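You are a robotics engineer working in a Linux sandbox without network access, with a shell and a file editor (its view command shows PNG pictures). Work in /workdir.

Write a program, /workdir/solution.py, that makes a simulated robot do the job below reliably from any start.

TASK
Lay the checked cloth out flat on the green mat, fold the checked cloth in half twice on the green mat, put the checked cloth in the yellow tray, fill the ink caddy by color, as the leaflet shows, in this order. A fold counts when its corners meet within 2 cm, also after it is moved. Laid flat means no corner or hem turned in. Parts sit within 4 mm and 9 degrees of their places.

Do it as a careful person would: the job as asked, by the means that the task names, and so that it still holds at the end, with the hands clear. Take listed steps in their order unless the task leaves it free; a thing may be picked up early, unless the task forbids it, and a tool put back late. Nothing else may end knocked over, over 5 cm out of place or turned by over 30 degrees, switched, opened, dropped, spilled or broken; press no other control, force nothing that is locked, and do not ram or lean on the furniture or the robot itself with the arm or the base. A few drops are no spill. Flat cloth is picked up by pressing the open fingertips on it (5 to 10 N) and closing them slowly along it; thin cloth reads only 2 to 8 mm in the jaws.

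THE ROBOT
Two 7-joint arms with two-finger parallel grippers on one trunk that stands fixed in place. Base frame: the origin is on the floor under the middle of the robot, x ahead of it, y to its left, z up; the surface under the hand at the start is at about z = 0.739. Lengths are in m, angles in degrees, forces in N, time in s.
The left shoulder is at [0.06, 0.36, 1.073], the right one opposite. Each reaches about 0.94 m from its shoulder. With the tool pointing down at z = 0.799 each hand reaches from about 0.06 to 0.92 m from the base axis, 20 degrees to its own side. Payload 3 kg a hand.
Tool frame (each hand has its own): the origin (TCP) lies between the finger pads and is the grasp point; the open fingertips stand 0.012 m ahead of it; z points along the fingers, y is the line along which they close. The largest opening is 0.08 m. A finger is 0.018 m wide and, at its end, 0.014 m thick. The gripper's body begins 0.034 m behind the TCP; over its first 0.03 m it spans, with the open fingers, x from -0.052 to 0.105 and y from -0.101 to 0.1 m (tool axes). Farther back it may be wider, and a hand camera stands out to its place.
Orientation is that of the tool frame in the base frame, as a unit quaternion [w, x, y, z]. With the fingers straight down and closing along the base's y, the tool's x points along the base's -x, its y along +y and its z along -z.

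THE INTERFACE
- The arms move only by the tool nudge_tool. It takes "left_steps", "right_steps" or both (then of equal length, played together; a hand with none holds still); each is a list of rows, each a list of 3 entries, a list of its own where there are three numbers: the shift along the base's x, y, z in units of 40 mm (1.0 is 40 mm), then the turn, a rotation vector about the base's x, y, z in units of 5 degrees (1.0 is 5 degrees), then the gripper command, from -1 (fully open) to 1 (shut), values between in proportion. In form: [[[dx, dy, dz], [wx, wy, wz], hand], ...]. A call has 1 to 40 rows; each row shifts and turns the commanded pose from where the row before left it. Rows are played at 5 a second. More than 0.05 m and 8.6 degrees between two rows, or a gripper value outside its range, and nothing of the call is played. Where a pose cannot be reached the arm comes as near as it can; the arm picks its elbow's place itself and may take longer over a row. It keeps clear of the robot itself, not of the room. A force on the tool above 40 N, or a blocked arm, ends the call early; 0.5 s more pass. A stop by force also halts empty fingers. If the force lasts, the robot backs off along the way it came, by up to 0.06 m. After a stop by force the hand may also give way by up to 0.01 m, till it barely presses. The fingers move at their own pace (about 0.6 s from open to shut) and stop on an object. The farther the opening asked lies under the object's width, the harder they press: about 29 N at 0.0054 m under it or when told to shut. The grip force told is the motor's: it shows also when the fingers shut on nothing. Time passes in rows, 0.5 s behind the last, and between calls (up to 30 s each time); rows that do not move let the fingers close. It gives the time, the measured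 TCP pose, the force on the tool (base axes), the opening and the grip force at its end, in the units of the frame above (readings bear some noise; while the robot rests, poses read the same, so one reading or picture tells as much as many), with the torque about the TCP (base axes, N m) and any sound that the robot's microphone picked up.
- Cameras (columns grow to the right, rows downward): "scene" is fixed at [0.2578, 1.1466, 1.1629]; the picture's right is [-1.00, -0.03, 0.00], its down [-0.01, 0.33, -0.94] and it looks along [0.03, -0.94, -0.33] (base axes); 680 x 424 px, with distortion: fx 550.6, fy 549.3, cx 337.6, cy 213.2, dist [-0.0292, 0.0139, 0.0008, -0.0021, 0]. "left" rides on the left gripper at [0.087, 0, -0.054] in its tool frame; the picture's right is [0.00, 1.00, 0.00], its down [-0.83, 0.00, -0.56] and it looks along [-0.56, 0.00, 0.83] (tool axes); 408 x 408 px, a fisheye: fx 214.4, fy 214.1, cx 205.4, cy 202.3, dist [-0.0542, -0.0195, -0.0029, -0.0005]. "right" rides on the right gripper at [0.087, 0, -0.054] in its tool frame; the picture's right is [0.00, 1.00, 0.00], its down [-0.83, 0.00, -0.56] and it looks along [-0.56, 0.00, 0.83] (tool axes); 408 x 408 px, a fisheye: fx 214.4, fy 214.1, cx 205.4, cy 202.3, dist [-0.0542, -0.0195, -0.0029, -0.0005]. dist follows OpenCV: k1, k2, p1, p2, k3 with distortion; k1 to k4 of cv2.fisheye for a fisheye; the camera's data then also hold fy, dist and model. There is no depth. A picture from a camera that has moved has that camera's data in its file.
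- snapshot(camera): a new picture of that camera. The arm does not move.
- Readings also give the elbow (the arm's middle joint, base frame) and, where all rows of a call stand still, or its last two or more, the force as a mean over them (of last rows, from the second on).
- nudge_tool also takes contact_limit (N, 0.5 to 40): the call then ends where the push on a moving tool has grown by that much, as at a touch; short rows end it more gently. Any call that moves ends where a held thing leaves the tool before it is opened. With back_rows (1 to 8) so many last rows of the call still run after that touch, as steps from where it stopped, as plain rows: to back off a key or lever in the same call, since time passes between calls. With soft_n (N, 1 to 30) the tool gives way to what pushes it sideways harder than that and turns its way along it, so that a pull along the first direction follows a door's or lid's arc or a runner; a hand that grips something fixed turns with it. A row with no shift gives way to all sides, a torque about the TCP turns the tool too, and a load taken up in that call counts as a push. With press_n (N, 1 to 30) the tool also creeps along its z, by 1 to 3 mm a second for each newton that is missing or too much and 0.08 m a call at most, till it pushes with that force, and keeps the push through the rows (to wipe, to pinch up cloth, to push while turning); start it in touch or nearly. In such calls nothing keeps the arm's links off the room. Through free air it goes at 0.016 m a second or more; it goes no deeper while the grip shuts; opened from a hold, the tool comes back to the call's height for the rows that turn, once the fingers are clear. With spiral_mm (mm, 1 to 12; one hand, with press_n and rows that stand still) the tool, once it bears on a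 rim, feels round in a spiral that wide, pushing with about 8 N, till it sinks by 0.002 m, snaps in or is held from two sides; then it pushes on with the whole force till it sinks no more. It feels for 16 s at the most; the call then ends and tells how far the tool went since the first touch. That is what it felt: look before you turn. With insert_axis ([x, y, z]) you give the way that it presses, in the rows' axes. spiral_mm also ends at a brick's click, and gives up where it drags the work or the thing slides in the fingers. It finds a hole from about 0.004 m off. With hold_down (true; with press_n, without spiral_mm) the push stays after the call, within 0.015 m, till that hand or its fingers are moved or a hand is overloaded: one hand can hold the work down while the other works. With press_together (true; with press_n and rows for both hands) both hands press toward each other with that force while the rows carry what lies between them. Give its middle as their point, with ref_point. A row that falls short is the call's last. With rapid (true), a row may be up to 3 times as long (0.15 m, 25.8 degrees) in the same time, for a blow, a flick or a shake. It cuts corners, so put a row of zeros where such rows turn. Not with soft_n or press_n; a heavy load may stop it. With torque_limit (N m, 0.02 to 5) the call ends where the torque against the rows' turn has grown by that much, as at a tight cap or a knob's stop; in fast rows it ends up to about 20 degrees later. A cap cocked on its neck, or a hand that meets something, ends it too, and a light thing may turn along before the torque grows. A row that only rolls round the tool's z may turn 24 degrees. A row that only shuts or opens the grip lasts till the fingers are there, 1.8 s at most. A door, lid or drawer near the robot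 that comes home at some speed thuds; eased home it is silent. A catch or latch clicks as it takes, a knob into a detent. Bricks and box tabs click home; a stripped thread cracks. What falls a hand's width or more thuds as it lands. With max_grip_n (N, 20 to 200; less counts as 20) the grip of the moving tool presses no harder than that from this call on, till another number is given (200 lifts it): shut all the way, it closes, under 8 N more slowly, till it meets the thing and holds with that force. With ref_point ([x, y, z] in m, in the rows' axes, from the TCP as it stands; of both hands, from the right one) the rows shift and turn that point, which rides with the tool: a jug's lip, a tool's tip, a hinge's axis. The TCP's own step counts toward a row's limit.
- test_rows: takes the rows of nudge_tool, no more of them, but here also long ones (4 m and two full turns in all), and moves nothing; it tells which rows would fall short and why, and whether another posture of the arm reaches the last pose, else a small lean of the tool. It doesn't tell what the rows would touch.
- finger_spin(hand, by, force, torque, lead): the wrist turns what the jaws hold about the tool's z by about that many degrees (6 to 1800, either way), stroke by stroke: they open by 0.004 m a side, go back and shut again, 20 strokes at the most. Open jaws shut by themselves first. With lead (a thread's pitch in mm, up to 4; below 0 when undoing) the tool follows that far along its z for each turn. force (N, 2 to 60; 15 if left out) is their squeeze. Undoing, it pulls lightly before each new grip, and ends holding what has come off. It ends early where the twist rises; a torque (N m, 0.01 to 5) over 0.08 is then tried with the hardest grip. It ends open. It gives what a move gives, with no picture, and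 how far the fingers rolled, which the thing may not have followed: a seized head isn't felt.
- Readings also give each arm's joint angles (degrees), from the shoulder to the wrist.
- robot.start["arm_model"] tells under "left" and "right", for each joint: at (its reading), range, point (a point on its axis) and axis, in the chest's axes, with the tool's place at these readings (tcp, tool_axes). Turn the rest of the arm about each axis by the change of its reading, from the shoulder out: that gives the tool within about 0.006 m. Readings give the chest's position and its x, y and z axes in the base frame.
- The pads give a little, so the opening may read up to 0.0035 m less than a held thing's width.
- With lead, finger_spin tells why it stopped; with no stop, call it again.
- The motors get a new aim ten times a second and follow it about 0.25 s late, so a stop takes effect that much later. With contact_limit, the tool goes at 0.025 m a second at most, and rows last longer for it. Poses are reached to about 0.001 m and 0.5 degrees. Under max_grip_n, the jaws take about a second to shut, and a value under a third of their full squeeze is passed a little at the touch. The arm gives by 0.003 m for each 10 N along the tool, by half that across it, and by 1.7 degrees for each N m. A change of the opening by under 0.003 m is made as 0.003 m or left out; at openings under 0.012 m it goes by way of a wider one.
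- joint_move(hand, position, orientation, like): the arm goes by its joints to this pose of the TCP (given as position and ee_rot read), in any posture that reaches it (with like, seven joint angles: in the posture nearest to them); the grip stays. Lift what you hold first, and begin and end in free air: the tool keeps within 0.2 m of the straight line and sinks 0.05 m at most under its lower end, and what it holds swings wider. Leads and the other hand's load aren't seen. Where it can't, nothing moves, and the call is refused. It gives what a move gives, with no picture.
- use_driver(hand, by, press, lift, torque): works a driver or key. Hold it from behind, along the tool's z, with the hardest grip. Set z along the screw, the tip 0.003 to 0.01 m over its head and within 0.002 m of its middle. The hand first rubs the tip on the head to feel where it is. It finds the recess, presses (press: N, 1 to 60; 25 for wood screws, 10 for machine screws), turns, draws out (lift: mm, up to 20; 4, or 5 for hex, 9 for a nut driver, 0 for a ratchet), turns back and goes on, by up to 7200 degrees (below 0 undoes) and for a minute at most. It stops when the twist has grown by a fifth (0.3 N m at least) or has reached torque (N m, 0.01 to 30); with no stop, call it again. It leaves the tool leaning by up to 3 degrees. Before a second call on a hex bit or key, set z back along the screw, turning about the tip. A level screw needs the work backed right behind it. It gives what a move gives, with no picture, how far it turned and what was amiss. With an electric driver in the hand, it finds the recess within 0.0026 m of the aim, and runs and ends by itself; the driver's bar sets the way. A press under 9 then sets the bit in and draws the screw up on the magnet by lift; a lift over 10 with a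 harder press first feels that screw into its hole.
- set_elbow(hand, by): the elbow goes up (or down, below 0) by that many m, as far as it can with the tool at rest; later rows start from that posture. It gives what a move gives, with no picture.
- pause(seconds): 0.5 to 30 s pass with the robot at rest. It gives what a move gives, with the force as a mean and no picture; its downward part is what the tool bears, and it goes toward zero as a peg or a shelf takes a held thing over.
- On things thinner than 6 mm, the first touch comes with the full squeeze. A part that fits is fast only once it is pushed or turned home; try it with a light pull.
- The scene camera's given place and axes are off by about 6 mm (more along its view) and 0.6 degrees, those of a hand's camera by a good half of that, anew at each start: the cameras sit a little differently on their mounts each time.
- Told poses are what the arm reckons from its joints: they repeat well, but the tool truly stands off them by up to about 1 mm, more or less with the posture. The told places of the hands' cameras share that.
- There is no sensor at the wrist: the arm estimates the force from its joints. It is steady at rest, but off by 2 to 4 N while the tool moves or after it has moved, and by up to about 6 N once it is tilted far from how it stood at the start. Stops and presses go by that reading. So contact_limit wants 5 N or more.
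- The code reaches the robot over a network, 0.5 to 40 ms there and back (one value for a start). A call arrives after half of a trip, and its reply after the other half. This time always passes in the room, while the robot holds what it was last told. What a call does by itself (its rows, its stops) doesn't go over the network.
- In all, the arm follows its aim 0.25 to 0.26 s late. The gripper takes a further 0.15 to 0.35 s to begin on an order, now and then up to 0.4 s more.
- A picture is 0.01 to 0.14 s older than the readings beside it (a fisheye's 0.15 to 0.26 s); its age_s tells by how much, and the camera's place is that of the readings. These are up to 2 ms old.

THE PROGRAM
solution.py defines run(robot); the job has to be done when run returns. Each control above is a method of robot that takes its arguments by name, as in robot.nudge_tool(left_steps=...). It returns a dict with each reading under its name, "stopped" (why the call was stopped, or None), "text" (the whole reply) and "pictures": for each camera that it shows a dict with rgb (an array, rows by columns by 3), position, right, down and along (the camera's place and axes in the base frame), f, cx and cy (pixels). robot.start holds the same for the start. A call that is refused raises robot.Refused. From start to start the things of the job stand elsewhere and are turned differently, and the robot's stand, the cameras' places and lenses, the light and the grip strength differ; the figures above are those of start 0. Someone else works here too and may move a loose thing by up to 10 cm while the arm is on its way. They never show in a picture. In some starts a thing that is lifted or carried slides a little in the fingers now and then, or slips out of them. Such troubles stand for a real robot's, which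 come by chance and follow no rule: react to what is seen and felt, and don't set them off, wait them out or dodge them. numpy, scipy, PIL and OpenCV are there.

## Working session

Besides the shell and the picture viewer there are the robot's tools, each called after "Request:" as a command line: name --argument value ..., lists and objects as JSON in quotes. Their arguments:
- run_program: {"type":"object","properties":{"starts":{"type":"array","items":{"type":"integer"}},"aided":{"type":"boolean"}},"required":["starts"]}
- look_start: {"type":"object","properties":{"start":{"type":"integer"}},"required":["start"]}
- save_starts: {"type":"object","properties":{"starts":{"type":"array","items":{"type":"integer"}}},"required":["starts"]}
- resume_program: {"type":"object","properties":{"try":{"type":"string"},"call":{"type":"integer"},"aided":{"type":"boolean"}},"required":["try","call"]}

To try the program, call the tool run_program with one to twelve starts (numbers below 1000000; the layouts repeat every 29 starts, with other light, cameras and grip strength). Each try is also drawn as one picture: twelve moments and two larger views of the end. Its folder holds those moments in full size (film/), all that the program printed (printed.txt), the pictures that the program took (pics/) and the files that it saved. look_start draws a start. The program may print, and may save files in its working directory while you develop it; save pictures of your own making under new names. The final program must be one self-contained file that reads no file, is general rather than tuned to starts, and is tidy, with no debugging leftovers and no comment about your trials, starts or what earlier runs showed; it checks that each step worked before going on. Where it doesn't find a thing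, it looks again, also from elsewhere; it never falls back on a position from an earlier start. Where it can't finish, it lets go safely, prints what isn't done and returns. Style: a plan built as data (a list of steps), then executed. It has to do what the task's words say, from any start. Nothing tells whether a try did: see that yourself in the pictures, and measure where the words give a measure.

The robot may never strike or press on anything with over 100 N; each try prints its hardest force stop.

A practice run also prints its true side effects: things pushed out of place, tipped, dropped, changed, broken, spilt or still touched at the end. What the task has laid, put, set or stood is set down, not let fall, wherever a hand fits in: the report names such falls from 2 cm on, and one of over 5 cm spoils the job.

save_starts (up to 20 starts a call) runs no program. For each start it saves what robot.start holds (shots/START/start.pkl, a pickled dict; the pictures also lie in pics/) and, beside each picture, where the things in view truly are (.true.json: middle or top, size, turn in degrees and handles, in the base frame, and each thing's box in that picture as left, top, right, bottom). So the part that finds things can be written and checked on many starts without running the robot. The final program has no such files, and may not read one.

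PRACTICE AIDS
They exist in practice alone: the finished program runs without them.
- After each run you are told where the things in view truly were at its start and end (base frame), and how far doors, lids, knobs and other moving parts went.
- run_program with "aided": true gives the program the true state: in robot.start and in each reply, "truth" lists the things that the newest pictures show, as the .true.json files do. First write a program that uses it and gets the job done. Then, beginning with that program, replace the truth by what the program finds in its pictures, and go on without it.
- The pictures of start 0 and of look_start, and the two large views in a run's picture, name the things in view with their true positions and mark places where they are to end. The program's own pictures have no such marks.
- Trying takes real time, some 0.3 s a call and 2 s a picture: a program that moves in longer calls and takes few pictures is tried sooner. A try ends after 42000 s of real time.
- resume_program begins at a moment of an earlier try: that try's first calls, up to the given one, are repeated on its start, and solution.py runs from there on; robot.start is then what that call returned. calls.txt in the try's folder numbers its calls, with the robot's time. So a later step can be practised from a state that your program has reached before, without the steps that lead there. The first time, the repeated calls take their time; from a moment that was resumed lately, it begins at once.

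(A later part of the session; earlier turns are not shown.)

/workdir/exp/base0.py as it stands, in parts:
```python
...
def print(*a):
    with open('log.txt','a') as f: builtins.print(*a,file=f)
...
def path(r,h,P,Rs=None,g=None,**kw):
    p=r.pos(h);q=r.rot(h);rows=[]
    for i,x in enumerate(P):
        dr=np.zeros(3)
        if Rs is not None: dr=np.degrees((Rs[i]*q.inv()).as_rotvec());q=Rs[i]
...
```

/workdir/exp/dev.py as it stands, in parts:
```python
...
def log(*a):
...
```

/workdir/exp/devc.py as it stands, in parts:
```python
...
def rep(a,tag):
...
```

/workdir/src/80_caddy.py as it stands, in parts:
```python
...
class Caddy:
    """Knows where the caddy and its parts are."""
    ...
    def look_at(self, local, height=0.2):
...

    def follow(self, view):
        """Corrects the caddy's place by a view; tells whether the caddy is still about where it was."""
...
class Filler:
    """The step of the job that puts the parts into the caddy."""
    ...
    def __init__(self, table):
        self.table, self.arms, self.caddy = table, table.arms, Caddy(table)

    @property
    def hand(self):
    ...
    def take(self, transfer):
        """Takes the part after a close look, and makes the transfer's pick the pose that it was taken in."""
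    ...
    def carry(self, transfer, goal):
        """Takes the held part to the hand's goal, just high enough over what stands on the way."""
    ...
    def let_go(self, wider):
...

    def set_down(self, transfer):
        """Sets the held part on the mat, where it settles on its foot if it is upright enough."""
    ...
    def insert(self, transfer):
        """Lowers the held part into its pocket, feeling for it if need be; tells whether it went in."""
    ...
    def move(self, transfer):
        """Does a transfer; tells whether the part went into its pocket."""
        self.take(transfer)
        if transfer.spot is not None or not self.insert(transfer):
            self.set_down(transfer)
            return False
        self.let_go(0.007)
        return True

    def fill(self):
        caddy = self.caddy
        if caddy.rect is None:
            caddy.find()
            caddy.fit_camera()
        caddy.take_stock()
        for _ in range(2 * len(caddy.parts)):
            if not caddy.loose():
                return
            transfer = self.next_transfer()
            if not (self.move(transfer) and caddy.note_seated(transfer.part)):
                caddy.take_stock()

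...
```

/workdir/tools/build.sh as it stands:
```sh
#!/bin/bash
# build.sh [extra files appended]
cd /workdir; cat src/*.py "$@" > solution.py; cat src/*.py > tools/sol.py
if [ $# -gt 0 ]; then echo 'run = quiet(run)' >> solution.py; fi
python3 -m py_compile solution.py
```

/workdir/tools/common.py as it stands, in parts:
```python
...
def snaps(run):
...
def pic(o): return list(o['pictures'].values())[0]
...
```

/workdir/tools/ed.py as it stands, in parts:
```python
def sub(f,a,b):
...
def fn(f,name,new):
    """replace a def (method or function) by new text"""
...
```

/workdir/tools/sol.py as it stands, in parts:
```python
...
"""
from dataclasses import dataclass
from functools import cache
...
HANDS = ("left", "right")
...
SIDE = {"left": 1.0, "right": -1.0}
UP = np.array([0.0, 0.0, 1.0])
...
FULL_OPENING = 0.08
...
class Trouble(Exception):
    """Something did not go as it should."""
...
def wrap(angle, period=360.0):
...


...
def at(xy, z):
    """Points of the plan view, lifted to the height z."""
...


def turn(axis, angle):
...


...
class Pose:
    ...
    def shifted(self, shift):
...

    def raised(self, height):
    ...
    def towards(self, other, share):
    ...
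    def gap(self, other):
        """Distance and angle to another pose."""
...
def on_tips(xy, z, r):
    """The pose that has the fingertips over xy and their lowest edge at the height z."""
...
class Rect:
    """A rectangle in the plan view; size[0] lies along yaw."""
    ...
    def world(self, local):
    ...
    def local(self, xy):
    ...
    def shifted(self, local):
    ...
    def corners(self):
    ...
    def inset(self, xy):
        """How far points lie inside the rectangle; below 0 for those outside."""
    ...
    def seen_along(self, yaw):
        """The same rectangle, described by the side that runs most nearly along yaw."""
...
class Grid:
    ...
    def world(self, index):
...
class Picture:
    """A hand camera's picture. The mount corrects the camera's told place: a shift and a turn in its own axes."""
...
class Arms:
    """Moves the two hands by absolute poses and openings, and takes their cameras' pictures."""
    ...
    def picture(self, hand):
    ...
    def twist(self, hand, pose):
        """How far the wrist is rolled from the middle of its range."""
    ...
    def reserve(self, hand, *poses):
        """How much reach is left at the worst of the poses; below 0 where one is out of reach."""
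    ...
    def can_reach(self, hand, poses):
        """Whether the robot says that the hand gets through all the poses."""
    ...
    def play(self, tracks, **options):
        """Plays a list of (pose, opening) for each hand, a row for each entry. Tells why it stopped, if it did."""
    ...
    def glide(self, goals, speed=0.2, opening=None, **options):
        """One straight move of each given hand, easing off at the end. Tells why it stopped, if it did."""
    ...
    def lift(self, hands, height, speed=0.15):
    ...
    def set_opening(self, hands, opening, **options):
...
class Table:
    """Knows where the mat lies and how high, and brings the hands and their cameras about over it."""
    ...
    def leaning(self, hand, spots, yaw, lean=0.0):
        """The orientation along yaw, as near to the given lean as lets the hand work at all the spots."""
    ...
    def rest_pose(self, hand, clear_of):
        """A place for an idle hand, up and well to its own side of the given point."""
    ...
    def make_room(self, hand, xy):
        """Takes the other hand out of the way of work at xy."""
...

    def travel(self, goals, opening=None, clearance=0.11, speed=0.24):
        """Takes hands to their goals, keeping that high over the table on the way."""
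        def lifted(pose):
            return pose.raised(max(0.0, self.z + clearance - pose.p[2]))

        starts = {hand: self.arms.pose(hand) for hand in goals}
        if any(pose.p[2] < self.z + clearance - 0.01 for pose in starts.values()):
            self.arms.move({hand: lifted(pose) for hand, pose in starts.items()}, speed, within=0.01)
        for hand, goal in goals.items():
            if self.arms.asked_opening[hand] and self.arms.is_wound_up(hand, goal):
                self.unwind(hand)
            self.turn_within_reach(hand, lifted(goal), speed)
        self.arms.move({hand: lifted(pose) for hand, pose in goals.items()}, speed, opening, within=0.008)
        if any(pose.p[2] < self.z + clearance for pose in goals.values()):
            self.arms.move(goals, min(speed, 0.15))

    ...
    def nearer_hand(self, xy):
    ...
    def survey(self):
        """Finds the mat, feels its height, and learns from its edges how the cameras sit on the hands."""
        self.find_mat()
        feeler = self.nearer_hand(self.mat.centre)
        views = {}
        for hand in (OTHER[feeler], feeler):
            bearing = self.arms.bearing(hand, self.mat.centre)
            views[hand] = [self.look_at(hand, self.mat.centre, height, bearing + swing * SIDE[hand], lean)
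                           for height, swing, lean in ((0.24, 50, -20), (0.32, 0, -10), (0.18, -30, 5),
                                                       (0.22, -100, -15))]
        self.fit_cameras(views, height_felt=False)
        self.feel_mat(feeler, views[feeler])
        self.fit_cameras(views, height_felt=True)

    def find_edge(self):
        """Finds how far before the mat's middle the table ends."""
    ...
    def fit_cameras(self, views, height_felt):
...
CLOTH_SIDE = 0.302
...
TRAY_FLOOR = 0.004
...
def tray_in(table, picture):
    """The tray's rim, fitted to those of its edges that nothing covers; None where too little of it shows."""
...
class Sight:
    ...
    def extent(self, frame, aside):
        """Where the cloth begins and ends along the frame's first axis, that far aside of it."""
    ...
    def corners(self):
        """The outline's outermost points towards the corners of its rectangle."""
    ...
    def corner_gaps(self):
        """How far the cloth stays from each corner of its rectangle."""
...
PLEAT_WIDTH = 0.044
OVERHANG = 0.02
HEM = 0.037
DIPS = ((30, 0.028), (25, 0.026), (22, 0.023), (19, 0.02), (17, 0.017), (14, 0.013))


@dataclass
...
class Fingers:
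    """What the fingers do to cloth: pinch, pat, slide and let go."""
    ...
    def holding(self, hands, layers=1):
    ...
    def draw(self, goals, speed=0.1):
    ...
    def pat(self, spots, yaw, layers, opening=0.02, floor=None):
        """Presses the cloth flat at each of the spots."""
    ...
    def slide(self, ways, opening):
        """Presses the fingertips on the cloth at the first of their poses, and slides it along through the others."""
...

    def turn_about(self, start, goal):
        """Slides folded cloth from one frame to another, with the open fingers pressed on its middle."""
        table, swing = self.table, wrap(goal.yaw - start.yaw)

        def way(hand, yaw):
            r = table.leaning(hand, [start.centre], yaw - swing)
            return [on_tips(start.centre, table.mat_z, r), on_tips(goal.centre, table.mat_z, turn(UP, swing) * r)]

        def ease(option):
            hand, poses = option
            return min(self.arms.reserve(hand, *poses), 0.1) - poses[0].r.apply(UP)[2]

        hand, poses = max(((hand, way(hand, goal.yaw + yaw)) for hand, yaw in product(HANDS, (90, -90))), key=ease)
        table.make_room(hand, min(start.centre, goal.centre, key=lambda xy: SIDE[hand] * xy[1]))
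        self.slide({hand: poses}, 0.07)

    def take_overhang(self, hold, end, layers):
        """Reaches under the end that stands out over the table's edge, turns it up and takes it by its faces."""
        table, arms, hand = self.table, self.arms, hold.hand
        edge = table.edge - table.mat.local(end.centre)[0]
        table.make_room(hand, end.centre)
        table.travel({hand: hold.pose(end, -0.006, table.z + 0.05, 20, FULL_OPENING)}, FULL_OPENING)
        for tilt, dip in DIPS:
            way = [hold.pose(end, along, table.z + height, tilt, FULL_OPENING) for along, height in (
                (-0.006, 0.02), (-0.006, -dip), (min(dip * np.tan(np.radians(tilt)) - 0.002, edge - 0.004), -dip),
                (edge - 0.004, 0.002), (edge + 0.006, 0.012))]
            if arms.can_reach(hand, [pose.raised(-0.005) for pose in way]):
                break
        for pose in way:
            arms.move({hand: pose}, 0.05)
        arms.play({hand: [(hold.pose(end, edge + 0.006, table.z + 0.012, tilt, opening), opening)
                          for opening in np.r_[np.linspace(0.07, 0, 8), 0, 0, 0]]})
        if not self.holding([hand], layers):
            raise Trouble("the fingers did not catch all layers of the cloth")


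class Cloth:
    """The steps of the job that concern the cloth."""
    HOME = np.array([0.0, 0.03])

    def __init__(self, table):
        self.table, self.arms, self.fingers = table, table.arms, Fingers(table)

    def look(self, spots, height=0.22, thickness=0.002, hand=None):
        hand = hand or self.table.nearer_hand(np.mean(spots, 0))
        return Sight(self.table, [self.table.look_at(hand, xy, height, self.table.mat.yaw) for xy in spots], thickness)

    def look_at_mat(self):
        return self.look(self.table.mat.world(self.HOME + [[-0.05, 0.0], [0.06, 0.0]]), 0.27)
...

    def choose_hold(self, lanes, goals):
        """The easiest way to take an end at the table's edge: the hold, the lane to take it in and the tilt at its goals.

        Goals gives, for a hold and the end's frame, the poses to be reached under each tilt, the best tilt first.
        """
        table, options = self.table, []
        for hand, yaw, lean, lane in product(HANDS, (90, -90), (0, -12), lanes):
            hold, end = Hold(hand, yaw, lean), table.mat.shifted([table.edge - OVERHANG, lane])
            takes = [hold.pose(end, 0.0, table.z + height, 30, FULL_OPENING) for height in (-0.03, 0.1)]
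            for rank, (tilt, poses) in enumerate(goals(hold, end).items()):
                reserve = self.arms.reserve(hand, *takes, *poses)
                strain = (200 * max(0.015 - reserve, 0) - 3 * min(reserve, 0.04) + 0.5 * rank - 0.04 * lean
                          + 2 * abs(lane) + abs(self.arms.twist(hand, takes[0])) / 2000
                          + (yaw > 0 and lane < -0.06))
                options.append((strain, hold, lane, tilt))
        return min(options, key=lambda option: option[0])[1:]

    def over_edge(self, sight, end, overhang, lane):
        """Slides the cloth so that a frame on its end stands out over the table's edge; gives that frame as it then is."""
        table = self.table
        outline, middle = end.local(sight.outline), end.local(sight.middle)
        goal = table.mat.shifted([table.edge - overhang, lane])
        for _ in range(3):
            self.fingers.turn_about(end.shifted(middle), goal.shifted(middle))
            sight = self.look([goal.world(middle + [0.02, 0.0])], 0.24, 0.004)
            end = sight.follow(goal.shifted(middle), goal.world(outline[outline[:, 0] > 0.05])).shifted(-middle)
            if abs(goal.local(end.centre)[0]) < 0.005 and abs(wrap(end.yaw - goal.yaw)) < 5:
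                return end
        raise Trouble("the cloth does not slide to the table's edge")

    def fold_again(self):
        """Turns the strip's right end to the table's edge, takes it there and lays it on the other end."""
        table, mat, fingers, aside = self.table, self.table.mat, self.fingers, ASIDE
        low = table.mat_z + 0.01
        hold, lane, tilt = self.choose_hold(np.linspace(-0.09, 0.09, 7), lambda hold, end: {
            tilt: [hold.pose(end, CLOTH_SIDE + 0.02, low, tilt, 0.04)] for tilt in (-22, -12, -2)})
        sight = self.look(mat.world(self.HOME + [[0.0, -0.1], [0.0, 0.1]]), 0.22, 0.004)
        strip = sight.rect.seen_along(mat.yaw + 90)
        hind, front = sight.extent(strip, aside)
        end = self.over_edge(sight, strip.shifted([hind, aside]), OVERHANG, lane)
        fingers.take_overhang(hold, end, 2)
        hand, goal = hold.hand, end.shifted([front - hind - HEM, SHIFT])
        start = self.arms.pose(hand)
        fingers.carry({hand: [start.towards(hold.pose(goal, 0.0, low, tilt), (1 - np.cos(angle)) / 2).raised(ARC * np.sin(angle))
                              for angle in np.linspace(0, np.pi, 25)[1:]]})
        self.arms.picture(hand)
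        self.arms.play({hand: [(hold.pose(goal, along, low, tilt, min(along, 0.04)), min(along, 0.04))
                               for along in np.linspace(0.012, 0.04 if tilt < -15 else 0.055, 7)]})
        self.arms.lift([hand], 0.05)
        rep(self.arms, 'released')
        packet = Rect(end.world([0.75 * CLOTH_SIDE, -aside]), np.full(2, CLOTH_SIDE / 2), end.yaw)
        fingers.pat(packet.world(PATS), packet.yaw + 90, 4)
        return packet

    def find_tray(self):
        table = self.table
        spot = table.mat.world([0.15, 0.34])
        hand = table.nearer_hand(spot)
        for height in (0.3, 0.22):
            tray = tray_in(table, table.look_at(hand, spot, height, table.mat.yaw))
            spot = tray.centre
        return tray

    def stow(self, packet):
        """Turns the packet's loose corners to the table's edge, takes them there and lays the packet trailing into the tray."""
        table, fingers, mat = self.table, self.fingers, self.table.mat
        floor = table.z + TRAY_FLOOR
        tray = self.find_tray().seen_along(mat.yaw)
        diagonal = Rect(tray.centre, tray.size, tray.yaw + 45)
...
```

View /workdir/v/a.png

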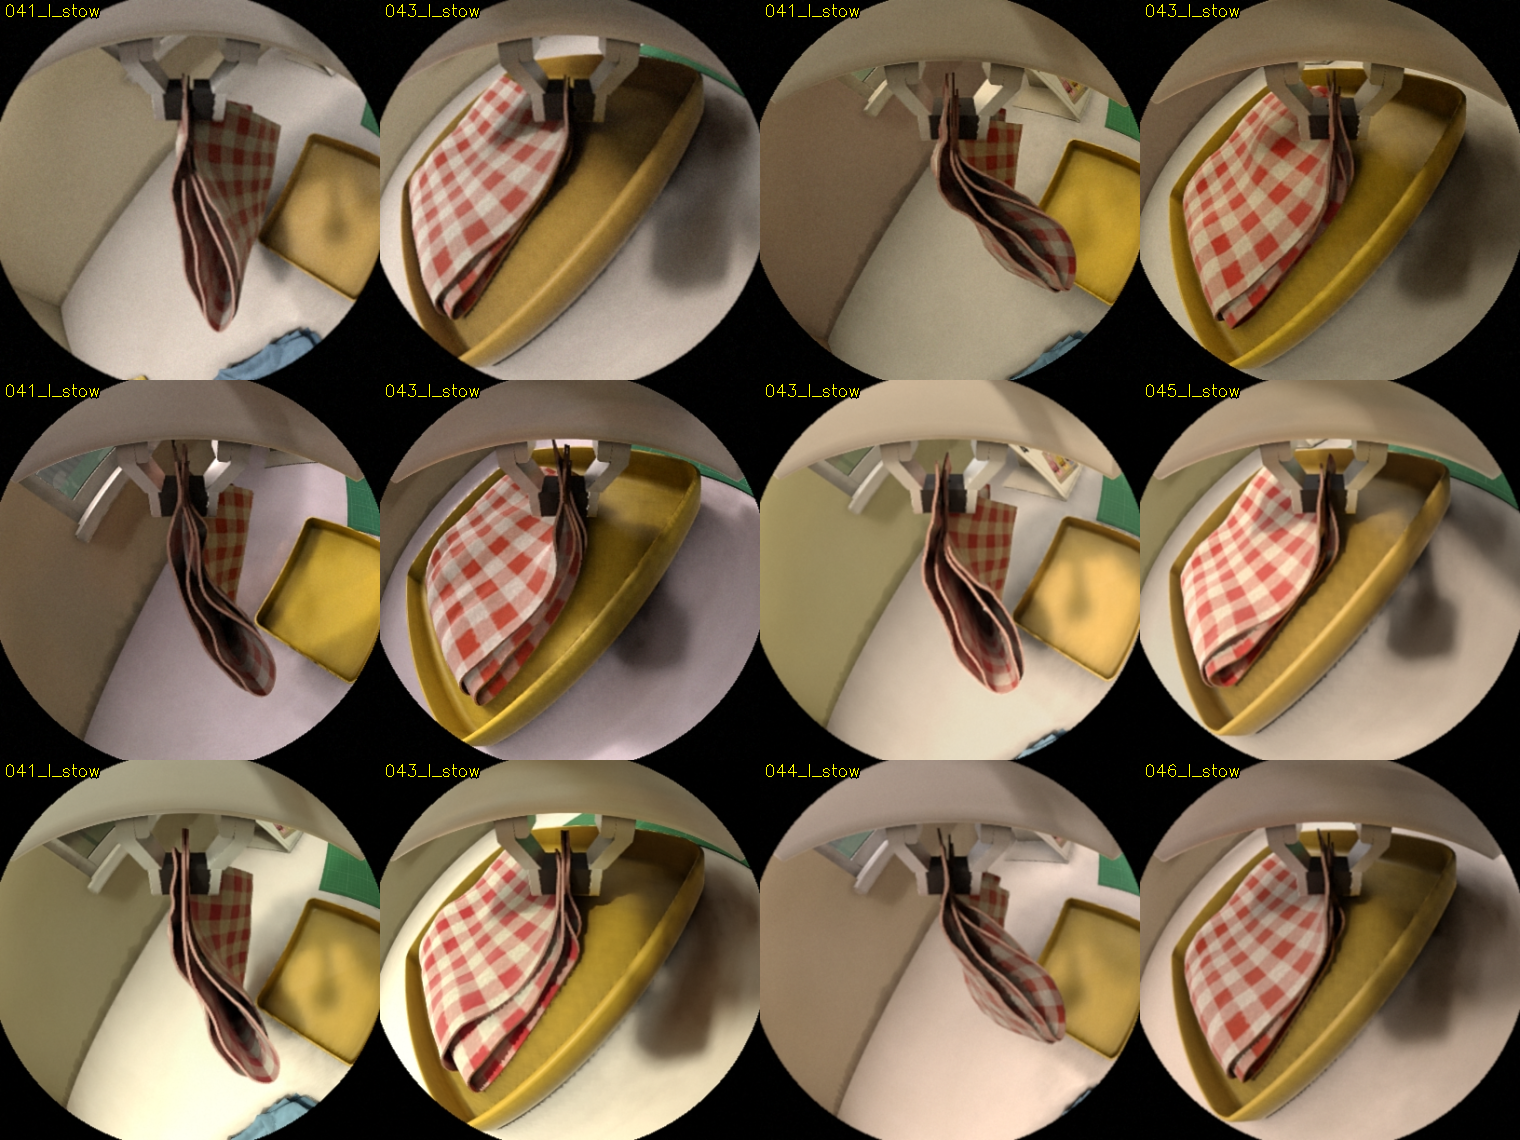

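```bash
cd /workdir/tools && cat common.py z1.py && cat > t11.py <<'E'
from common import *
import sol
class T: pass
def mk(o):
    t=T();c,s,y,t.mat_z=o['table'];t.mat=sol.Rect(c,s,y);t.z=t.mat_z-0.002;t.edge=-0.2045
    p=sol.Picture(pic(o),sol.Pose(o['tool'][0],sol.Rotation.from_quat(o['tool'][1])),o['opening'],o['mount'])
    return t,p
if __name__=='__main__':
  for s in (0,2,5,7,9,11):
    for n,o in snaps('091_start%d'%s):
        if 'find_tray' in n or n.endswith('l_stow') or 'stow.look' in n:
            t,p=mk(o);r=sol.tray_in(t,p);print(s,n,None if r is None else (r.centre.round(4),round(sol.wrap(r.yaw,90),1)))
E
python3 t11.py
```

```text
import pickle,json,numpy as np,cv2
def load(s): return pickle.load(open(f'/workdir/shots/{s}/start.pkl','rb'))
def truth(s):
    out={}
    for c in ('scene','left','right'):
        for t in json.load(open(f'/workdir/shots/{s}/pics/000_{c}.true.json'))['things']:
            out.setdefault(t['name'],{}).update({k:v for k,v in t.items() if k!='box'})
    return out
def save(n,im): cv2.imwrite('/workdir/v/'+n+'.png',im[...,::-1] if im.ndim==3 else im)
def grid(ims,nc):
    h=max(i.shape[0] for i in ims);w=max(i.shape[1] for i in ims)
    nr=-(-len(ims)//nc);G=np.zeros((nr*h,nc*w,3),np.uint8)
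    for k,i in enumerate(ims):
        if i.ndim==2:i=np.dstack([i]*3)
        G[k//nc*h:k//nc*h+i.shape[0],k%nc*w:k%nc*w+i.shape[1]]=i
    return G
def lab(im,t):
    im=np.ascontiguousarray(im).copy();cv2.putText(im,str(t),(4,16),0,0.55,(0,0,0),3);cv2.putText(im,str(t),(4,16),0,0.55,(255,255,0),1);return im
import glob,os
def snaps(run):
    return [(os.path.basename(f)[4:-4],pickle.load(open(f,'rb'))) for f in sorted(glob.glob(f'/workdir/runs/{run}'+('' if 'start' in run else '*')+f'/snap*.pkl'))]
def pic(o): return list(o['pictures'].values())[0]
def project(p,P):
    d=np.asarray(P,float)-p['position'];x=d@np.array(p['right']);y=d@np.array(p['down']);z=d@np.array(p['along'])
    k=p['dist']
    if p['model']=='fisheye':
        r=np.hypot(x,y)+1e-12;t=np.arctan2(r,z);td=t*(1+k[0]*t**2+k[1]*t**4+k[2]*t**6+k[3]*t**8);td=np.where(t>1.35,9,td)
        u=x/r*td;v=y/r*td
    else:
        z=np.maximum(z,1e-3);a=x/z;b=y/z;r2=a*a+b*b;f=1+k[0]*r2+k[1]*r2**2
        u=a*f+2*k[2]*a*b+k[3]*(r2+2*a*a);v=b*f+k[2]*(r2+2*b*b)+2*k[3]*a*b
    return np.stack([p['cx']+p['f']*u,p['cy']+p['fy']*v],-1)
def plane(p,c,ex,ey,w,h,res):
    a=(np.arange(int(w/res))*res-w/2);b=(np.arange(int(h/res))*res-h/2)
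    P=np.array(c)+a[None,:,None]*np.array(ex)+b[:,None,None]*np.array(ey)
    uv=project(p,P).astype(np.float32)
    return cv2.remap(p['rgb'],uv[...,0],uv[...,1],cv2.INTER_CUBIC)
def top(p,c,w,h,res): return plane(p,c,[0,-1,0],[-1,0,0],w,h,res)
import sys
from common import *
from t4 import *
import sol
# z1.py run,n ... : plan view around cloth with true corners
ims=[];size=float(sys.argv[1]);cell=size/480
for a in sys.argv[2:]:
    run,*sel=a.split(',')
    for n,o in snaps(run):
        if n.split('_')[0].lstrip('0') not in sel: continue
        p=P(o);t=TB(o)
        tr=[x for x in o.get('truth') or [] if x['name']=='checked cloth']
        g=sol.Grid(sol.Rect(p.eye[:2],np.array([size,size]),t.mat.yaw),cell)
        rgb,_=sol.plan_view([p],g,t.mat_z+0.003);im=np.ascontiguousarray(rgb.astype(np.uint8))
        if tr:
            for k,c in enumerate(tr[0]['own_corners']):
                i=g.index(p.on_level(p.pixels(np.array([c])),t.mat_z+0.003)[0]);cv2.circle(im,(int(i[1]),int(i[0])),2,[(0,0,255),(255,0,255),(0,255,255),(0,0,0)][k],-1)
        ims.append(lab(np.ascontiguousarray(im[::-1,::-1]),run+' '+n[:20]))
save('a',grid(ims,3))
0 033_l_stow.find_tray (array([0.5806, 0.4809]), np.float64(11.0))
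0 034_l_stow.find_tray (array([0.5813, 0.4809]), np.float64(10.9))
0 035_l_stow.look (array([0.5778, 0.4533]), np.float64(10.3))
0 041_l_stow (array([0.578 , 0.4824]), np.float64(10.6))
0 043_l_stow None
0 045_l_stow.look (array([0.5812, 0.4801]), np.float64(10.3))
0 047_l_stow.look (array([0.5798, 0.4828]), np.float64(11.2))
2 033_l_stow.find_tray (array([0.7476, 0.3846]), np.float64(7.8))
2 034_l_stow.find_tray (array([0.7481, 0.3852]), np.float64(7.9))
2 035_l_stow.look (array([0.747 , 0.3656]), np.float64(8.3))
2 041_l_stow None
2 043_l_stow (array([0.7454, 0.3836]), np.float64(7.2))
2 045_l_stow.look (array([0.7486, 0.3857]), np.float64(8.0))
2 047_l_stow.look (array([0.7493, 0.3854]), np.float64(8.0))
5 033_l_stow.find_tray (array([0.6602, 0.2904]), np.float64(-14.5))
5 034_l_stow.find_tray (array([0.6609, 0.2903]), np.float64(-14.5))
5 035_r_stow.look (array([0.6496, 0.268 ]), np.float64(-13.7))
5 041_l_stow (array([0.6599, 0.2883]), np.float64(-14.1))
5 043_l_stow (array([0.6517, 0.2865]), np.float64(-13.8))
5 045_l_stow.look (array([0.6599, 0.2902]), np.float64(-14.7))
5 047_l_stow.look (array([0.66  , 0.2892]), np.float64(-14.3))
7 035_l_stow.find_tray (array([0.8812, 0.2953]), np.float64(-5.0))
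7 036_l_stow.find_tray (array([0.8812, 0.2949]), np.float64(-5.5))
7 037_r_stow.look None
7 043_l_stow (array([0.8831, 0.2943]), np.float64(-5.3))
7 045_l_stow (array([0.8785, 0.2929]), np.float64(-5.2))
7 047_l_stow.look None
7 049_l_stow.look None
9 033_l_stow.find_tray (array([0.6773, 0.4743]), np.float64(-1.2))
9 034_l_stow.find_tray (array([0.6762, 0.4735]), np.float64(-1.6))
9 035_l_stow.look None
9 041_l_stow (array([0.6749, 0.4736]), np.float64(-1.8))
9 043_l_stow None
9 045_l_stow.look (array([0.6774, 0.4737]), np.float64(-1.8))
9 047_l_stow.look (array([0.6771, 0.4733]), np.float64(-1.8))
11 036_l_stow.find_tray (array([0.7091, 0.4325]), np.float64(-5.3))
11 037_l_stow.find_tray (array([0.7095, 0.4335]), np.float64(-5.5))
11 038_l_stow.look (array([0.7039, 0.4008]), np.float64(-4.8))
11 044_l_stow None
11 046_l_stow (array([0.6978, 0.4266]), np.float64(-5.0))
11 048_l_stow.look (array([0.7124, 0.4358]), np.float64(-5.5))
11 050_l_stow.look (array([0.711 , 0.4349]), np.float64(-5.7))
```

```bash
cd /workdir && cp -r src src_bak_1050 && python3 - <<'E'
import sys;sys.path.insert(0,'tools')
from ed import *
fn('60','turn_about','''
    def turn_about(self, start, goal, yaws):
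        """Slides folded cloth from one frame to another, with the open fingers pressed on its middle."""
        table, swing = self.table, wrap(goal.yaw - start.yaw)

        def way(hand, yaw):
            r = table.leaning(hand, [start.centre], yaw - swing)
            return [on_tips(start.centre, table.mat_z, r), on_tips(goal.centre, table.mat_z, turn(UP, swing) * r)]

        def ease(option):
            hand, poses = option
            roll = self.arms.twist(hand, poses[1]) - self.arms.twist(hand, poses[0])
            return min(self.arms.reserve(hand, *poses), 0.1) - poses[0].r.apply(UP)[2] - (abs(roll - swing) > 180)

        hand, poses = max(((hand, way(hand, goal.yaw + yaw)) for yaw, hand in product(yaws, HANDS)), key=ease)
        table.make_room(hand, min(start.centre, goal.centre, key=lambda xy: SIDE[hand] * xy[1]))
        self.slide({hand: poses}, 0.07)
''')
fn('60','take_overhang','''
    def take_overhang(self, hold, end, depth, layers):
        """Reaches under the end that stands out over the table's edge, turns it up and takes it that deep by its faces."""
        table, arms, hand = self.table, self.arms, hold.hand
        edge = table.edge - table.mat.local(end.centre)[0]
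        table.make_room(hand, end.centre)
        table.travel({hand: hold.pose(end, -0.006, table.z + 0.05, 20, FULL_OPENING)}, FULL_OPENING)
        for tilt, dip in DIPS:
            way = [hold.pose(end, along, table.z + height, tilt, FULL_OPENING) for along, height in (
                (-0.006, 0.02), (-0.006, -dip), (min(dip * np.tan(np.radians(tilt)) - 0.002, edge - 0.004), -dip),
                (edge - 0.004, 0.002), (depth, 0.012))]
            if arms.can_reach(hand, [pose.raised(-0.005) for pose in way]):
                break
        for pose in way:
            arms.move({hand: pose}, 0.05)
        arms.play({hand: [(hold.pose(end, depth, table.z + 0.012, tilt, opening), opening)
                          for opening in np.r_[np.linspace(0.07, 0, 8), 0, 0, 0]]})
        if not self.holding([hand], layers):
            raise Trouble("the fingers did not catch all layers of the cloth")

    def release(self):
        """Lays down on the mat whatever cloth the fingers hold, and lifts them clear."""
        table, arms, mat = self.table, self.arms, self.table.mat
        shut = [hand for hand in HANDS if not arms.asked_opening[hand]]
        held = {hand: arms.pose(hand) for hand in shut if self.holding([hand])}
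        if held:
            middle = np.mean([pose.p[:2] for pose in held.values()], 0)
            shift = at(mat.world(np.clip(mat.local(middle), [-0.2, -0.1], [0.1, 0.1])) - middle, 0)
            arms.glide({hand: pose.shifted(shift) for hand, pose in held.items()}, 0.1)
            arms.glide({hand: pose.shifted(shift).raised(min(table.mat_z + 0.03 - pose.p[2], 0)) for hand, pose in held.items()}, 0.06)
        if shut:
            arms.set_opening(shut, FULL_OPENING)
        for hand in HANDS:
            if arms.pose(hand).p[2] < table.z + 0.1:
                arms.lift([hand], 0.1)
''')
sub('60','''OVERHANG = 0.02
HEM = 0.037
''','''OVERHANG = 0.02
CORNER_OVERHANG = 0.027
HEM = 0.037
TRAY_WAY = np.array([(-0.056, 0.012), (-0.04, 0.055), (0.005, 0.12), (0.085, 0.165)])
''')
sub('60','''table, table.arms, Fingers(table)
''','''table, table.arms, Fingers(table)
        self.packet = self.tray = None
''')
fn('60','is_flat','''
    def lies_on_mat(self, sight, size, slack):
        """Whether the cloth lies on the mat as a full rectangle of about that size."""
        return (np.abs(np.sort(sight.rect.size) - size).max() < slack and sight.corner_gaps().max() < slack + 0.005
                and self.table.mat.inset(sight.outline).min() > 0)

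    def is_flat(self):
        return self.lies_on_mat(self.look_at_mat(), CLOTH_SIDE, 0.01)

    def is_halved(self):
        return self.lies_on_mat(self.look_at_strip(), [CLOTH_SIDE / 2, CLOTH_SIDE - 0.005], 0.01)

    def is_quartered(self):
        return self.packet and self.lies_on_mat(self.look([self.packet.centre], 0.22, 0.006), CLOTH_SIDE / 2, 0.014)

    def is_stowed(self):
        self.find_tray()
        sight = self.look([self.tray.centre], 0.22, 0.008)
        return self.tray.inset(sight.outline).min() > -0.01 and sight.rect.size.max() < CLOTH_SIDE / 2 + 0.03

    def look_at_strip(self):
        return self.look(self.table.mat.world(self.HOME + [[0.0, -0.1], [0.0, 0.1]]), 0.22, 0.004)
''')
fn('60','over_edge','''
    def over_edge(self, sight, end, overhang, lane, yaws):
        """Slides the cloth so that a frame on its end stands out over the table's edge; gives that frame as it then is."""
        table = self.table
        outline, middle = end.local(sight.outline), end.local(sight.middle)
        goal = table.mat.shifted([table.edge - overhang, lane])
        for _ in range(3):
            self.fingers.turn_about(end.shifted(middle), goal.shifted(middle), yaws)
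            sight = self.look([goal.world(middle + [0.02, 0.0])], 0.24, 0.004)
            end = sight.follow(goal.shifted(middle), goal.world(outline[outline[:, 0] > 0.05])).shifted(-middle)
            if abs(goal.local(end.centre)[0]) < 0.005 and abs(wrap(end.yaw - goal.yaw)) < 5:
                return end
        raise Trouble("the cloth does not slide to the table's edge")
''')
fn('60','fold_again','''
    def fold_again(self):
        """Turns the strip's right end to the table's edge, takes it there and lays it on the other end."""
        table, mat, fingers, aside = self.table, self.table.mat, self.fingers, -0.005
        low = table.mat_z + 0.01
        hold, lane, tilt = self.choose_hold(lambda hold, end: {
            tilt: [hold.pose(end, CLOTH_SIDE + 0.02, low, tilt, 0.04)] for tilt in (-22, -12, -2)})
        sight = self.look_at_strip()
        strip = sight.rect.seen_along(mat.yaw + 90)
        hind, front = sight.extent(strip, aside)
        end = self.over_edge(sight, strip.shifted([hind, aside]), OVERHANG, lane, (90, -90))
        fingers.take_overhang(hold, end, OVERHANG + 0.006, 2)
        hand, goal = hold.hand, end.shifted([front - hind - HEM, SHIFT])
        start = self.arms.pose(hand)
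        fingers.carry({hand: [start.towards(hold.pose(goal, 0.0, low, tilt), (1 - np.cos(angle)) / 2).raised(0.11 * np.sin(angle))
                              for angle in np.linspace(0, np.pi, 25)[1:]]})
        self.arms.play({hand: [(hold.pose(goal, opening, low, tilt, opening), opening) for opening in np.linspace(0.012, 0.06, 11)]})
        self.arms.lift([hand], 0.05)
        self.packet = Rect(end.world([0.75 * CLOTH_SIDE, -aside]), np.full(2, CLOTH_SIDE / 2), end.yaw)
        fingers.pat(self.packet.world(PATS), end.yaw + 90, 4)
''')
sub('60','def choose_hold(self, lanes, goals):','def choose_hold(self, goals):')
sub('60','(0, -12), lanes):','(0, -12), np.linspace(-0.09, 0.09, 7)):')
fn('60','find_tray','''
    def find_tray(self):
        """Looks for the tray where it was last or is likely to be, and then once more from right above it."""
        table = self.table
        for spot in ([self.tray.centre] if self.tray else []) + list(table.mat.world(self.TRAY_SPOTS)):
            hand = table.nearer_hand(spot)
            tray = tray_in(table, table.look_at(hand, spot, 0.24 if self.tray else 0.3, table.mat.yaw))
            if tray and (not self.tray or np.linalg.norm(tray.centre - spot) > 0.02):
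                tray = tray_in(table, table.look_at(hand, tray.centre, 0.22, table.mat.yaw))
            if tray:
                self.tray = tray.seen_along(table.mat.yaw)
                return
        raise Trouble("the tray is not to be seen")
''')
sub('60','''    HOME = np.array([0.0, 0.03])
''','''    HOME = np.array([0.0, 0.03])
    TRAY_SPOTS = ((0.15, 0.34), (0.05, 0.42), (0.22, 0.48), (0.1, 0.2))
''')
fn('60','stow','''
    def into_tray(self, hold):
        """The way along the tray's diagonal on which the hanging packet comes to lie in it."""
        diagonal = Rect(self.tray.centre, self.tray.size, self.tray.yaw + 45)
        return [hold.pose(diagonal, along, self.table.z + TRAY_FLOOR + np.interp(along, *TRAY_WAY.T),
                          np.interp(along, [-0.06, -0.02], [20, 40]))
                for along in np.linspace(TRAY_WAY[-1, 0], TRAY_WAY[0, 0], 18)]

    def stow(self):
        """Turns the packet's loose corners to the table's edge, takes them there and lays the packet trailing into the tray."""
        table, fingers, arms = self.table, self.fingers, self.arms
        floor = table.z + TRAY_FLOOR
        self.find_tray()
        hold, lane, tilt = self.choose_hold(lambda hold, end: {20: self.into_tray(hold)[::17]})
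        sight = self.look([self.packet.centre], 0.22, 0.006)
        packet = sight.rect.seen_along(self.packet.yaw)
        end = self.over_edge(sight, Rect(packet.corners()[3], packet.size, packet.yaw + 135), CORNER_OVERHANG, lane, (90, -90, 0, 180))
        fingers.take_overhang(hold, end, CORNER_OVERHANG + 0.006, 4)
        hand = hold.hand
        for along, height in ((0.03, 0.07), (0.06, 0.14), (0.13, 0.22)):
            fingers.draw({hand: hold.pose(end, along, floor + height, 40)})
        for _ in range(3):
            fingers.draw({hand: self.into_tray(hold)[0].raised(0.06)})
            tray = tray_in(table, arms.picture(hand))
            if not tray or np.linalg.norm(tray.centre - self.tray.centre) < 0.015:
                break
            self.tray = tray.seen_along(self.tray.yaw)
        fingers.draw({hand: self.into_tray(hold)[0]})
        fingers.carry({hand: self.into_tray(hold)})
        diagonal = Rect(self.tray.centre, self.tray.size, self.tray.yaw + 45)
        arms.play({hand: [(hold.pose(diagonal, TRAY_WAY[0, 0] - 0.7 * opening, floor + 0.012 + 0.3 * opening, tilt, opening), opening)
                          for opening in np.linspace(0.012, 0.036, 6)]})
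        arms.lift([hand], 0.05)
        laid = self.look([self.tray.centre], 0.17, 0.008, hand).rect
        fingers.pat(laid.world([[0.0, 0.0], [-0.045, -0.045]]), self.tray.yaw, 4, floor=floor)
''')
sub('40','''        self.fit_cameras(views, height_felt=True)
''','''        self.fit_cameras(views, height_felt=True)
        self.find_edge()
''')
sub('40','''    def travel(self, goals''','''    def withdraw(self):
        self.travel({hand: self.rest_pose(hand, self.mat.centre) for hand in HANDS}, FULL_OPENING, clearance=0.15)

    def hands_clear(self):
        return all(self.arms.pose(hand).p[2] > self.z + 0.15 for hand in HANDS)

    def travel(self, goals''')
sub('80','''table, table.arms, Caddy(table)
''','''table, table.arms, Caddy(table)
        self.transfer = None
''')
sub('80','''        self.take(transfer)
        if transfer.spot''','''        self.transfer = transfer
        self.take(transfer)
        if transfer.spot''')
sub('80','''    def fill(self):''','''    def release(self):
        """Sets down on the mat the part that the fingers still hold, if any, and opens them."""
        if self.hand is None or self.arms.asked_opening[self.hand]:
            return
        lifted = self.arms.pose(self.hand).gap(self.transfer.pick)[0] > 0.005
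        if lifted and self.arms.opening(self.hand) > 0.004:
            self.set_down(self.transfer)
        else:
            self.let_go(0.02)

    def fill(self):''')
open('src/90_plan.py','w').write('''

# ---------------------------------------------------------------- the plan

@dataclass
class Step:
    """A step of the job: what it is to bring about, how it is done and checked, and how the hands let go if it fails."""
    goal: str
    act: Callable
    holds: Callable
    attempts: int
    let_go: Callable = lambda: None
    spoils_last: bool = False


def make_plan(robot):
    table = Table(Arms(robot))
    cloth, filler = Cloth(table), Filler(table)
    release = cloth.fingers.release
    return [
        Step("find the mat and the table's edge", table.survey, lambda: table.edge is not None, 3),
        Step("lay the cloth out flat on the mat", cloth.lay_flat, cloth.is_flat, 12, release),
        Step("fold the cloth in half", cloth.fold_once, cloth.is_halved, 5, release, spoils_last=True),
        Step("fold the cloth in half again", cloth.fold_again, cloth.is_quartered, 4, release, spoils_last=True),
        Step("put the cloth in the tray", cloth.stow, cloth.is_stowed, 3, release, spoils_last=True),
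        Step("fill the ink caddy by colour", filler.fill, filler.is_filled, 10, filler.release),
        Step("take the hands clear", table.withdraw, table.hands_clear, 2),
    ]


def execute(plan, troubles):
    """Does the steps in order; after a failure it goes on from the last result that still holds. Gives the steps left."""
    def attempt(action):
        try:
            return action()
        except troubles as trouble:
            print(f"Trouble: {trouble}")

    done = 0
    while done < len(plan) and plan[done].attempts:
        step = plan[done]
        step.attempts -= 1
        attempt(step.act)
        attempt(step.let_go)
        if attempt(step.holds):
            print(f"Done: {step.goal}")
            done += 1
        else:
            while plan[done].spoils_last and not attempt(plan[done - 1].holds):
                done -= 1
    return plan[done:]


def run(robot):
    for step in execute(make_plan(robot), (Trouble, robot.Refused)):
        print(f"Not done: {step.goal}")
''')
sub('00','''from dataclasses''','''from collections.abc import Callable
from dataclasses''')
E
grep -n "check_hold" src/80_caddy.py
```

```text
302:    def check_hold(self, part):
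323:        self.check_hold(part)
335:        self.check_hold(part)
371:        self.check_hold(part)
```

```bash
cd /workdir && cat > exp/e47.py <<'E'
SHIFT=0.0
PATS=[[-0.055,0.0],[-0.055,-0.055],[-0.055,0.055],[0.0,0.06]]
_print=print
def print(*a,**k):
    if 'file' in k: return _print(*a,**k)
    log('>>',*a)
    if not a[0].startswith('Done'): _print(*a)
_pat=Fingers.pat
def _p(self,*a,**k):
    if 'truth' in self.arms.robot.start: rep(self.arms,'released')
    _pat(self,*a,**k)
Fingers.pat=_p
E
cat exp/devp.py; tools/build.sh exp/dev.py exp/devc.py exp/devp.py exp/e47.py
```

```text
# ---- parts hooks
def _tp(part):
    t = TRUTH.get(part.name.replace('refill', 'ink refill').replace('cube', 'ink cube'))
    return t
def _err(part):
    t = _tp(part)
    return (mm(part.pose.p - t['centre']) + (' tilt %d/%d' % (part.tilt, t['tilt']) if t['tilt'] + part.tilt > 3 else '')) if t and part.pose else '-' if part.pose else 'NONE'
def after(cls, name, f):
    g = getattr(cls, name)
    def _w(self, *a, **k):
        r = g(self, *a, **k); f(self, r, *a); return r
    setattr(cls, name, _w)
_LM = [None]
_bm = best_match
def best_match(*a):
    _LM[0] = _bm(*a); return _LM[0]
_SH = [0]
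after(View, 'fit_caddy', lambda s, r, *a: _SH.__setitem__(0, r[1]))
after(Caddy, 'fit_camera', lambda s, r: log('mount', (s.arms.mount[s.hand] * 1000).round(1)))
after(Caddy, 'find', lambda s, r: log('%.0f c%d caddy' % (s.arms.state['clock'], _CALLS[0]), mm(s.table.mat.local(s.rect.centre)), '%.2f' % _SH[0]))
after(Caddy, 'find_parts', lambda s, r: log('%.0f c%d #%d parts' % (s.arms.state['clock'], _CALLS[0], _N[0]), *[_err(p) for p in s.loose()]))
after(Caddy, 'confirm_loose', lambda s, r, p: log('%.0f c%d #%d' % (s.arms.state['clock'], _CALLS[0], _N[0]), p.name, r, _err(p), '%.2f %.2f' % (_LM[0].paint, _LM[0].outline), 'yaw %.0f lean %.0f' % (s.arms.pose(s.hand).yaw, np.degrees(np.arcsin(-s.arms.pose(s.hand).r.apply([1, 0, 0])[2])))))
after(Caddy, 'confirm_seated', lambda s, r, p, v: log('    seated', p.name, r, mm((_LM[0].pose.p - s.seat_of(p).p)[:2]), '%.2f' % _LM[0].outline, 'cad %.2f' % _SH[0]))
after(Filler, 'set_down', lambda s, r, *a: log('    set down'))
```

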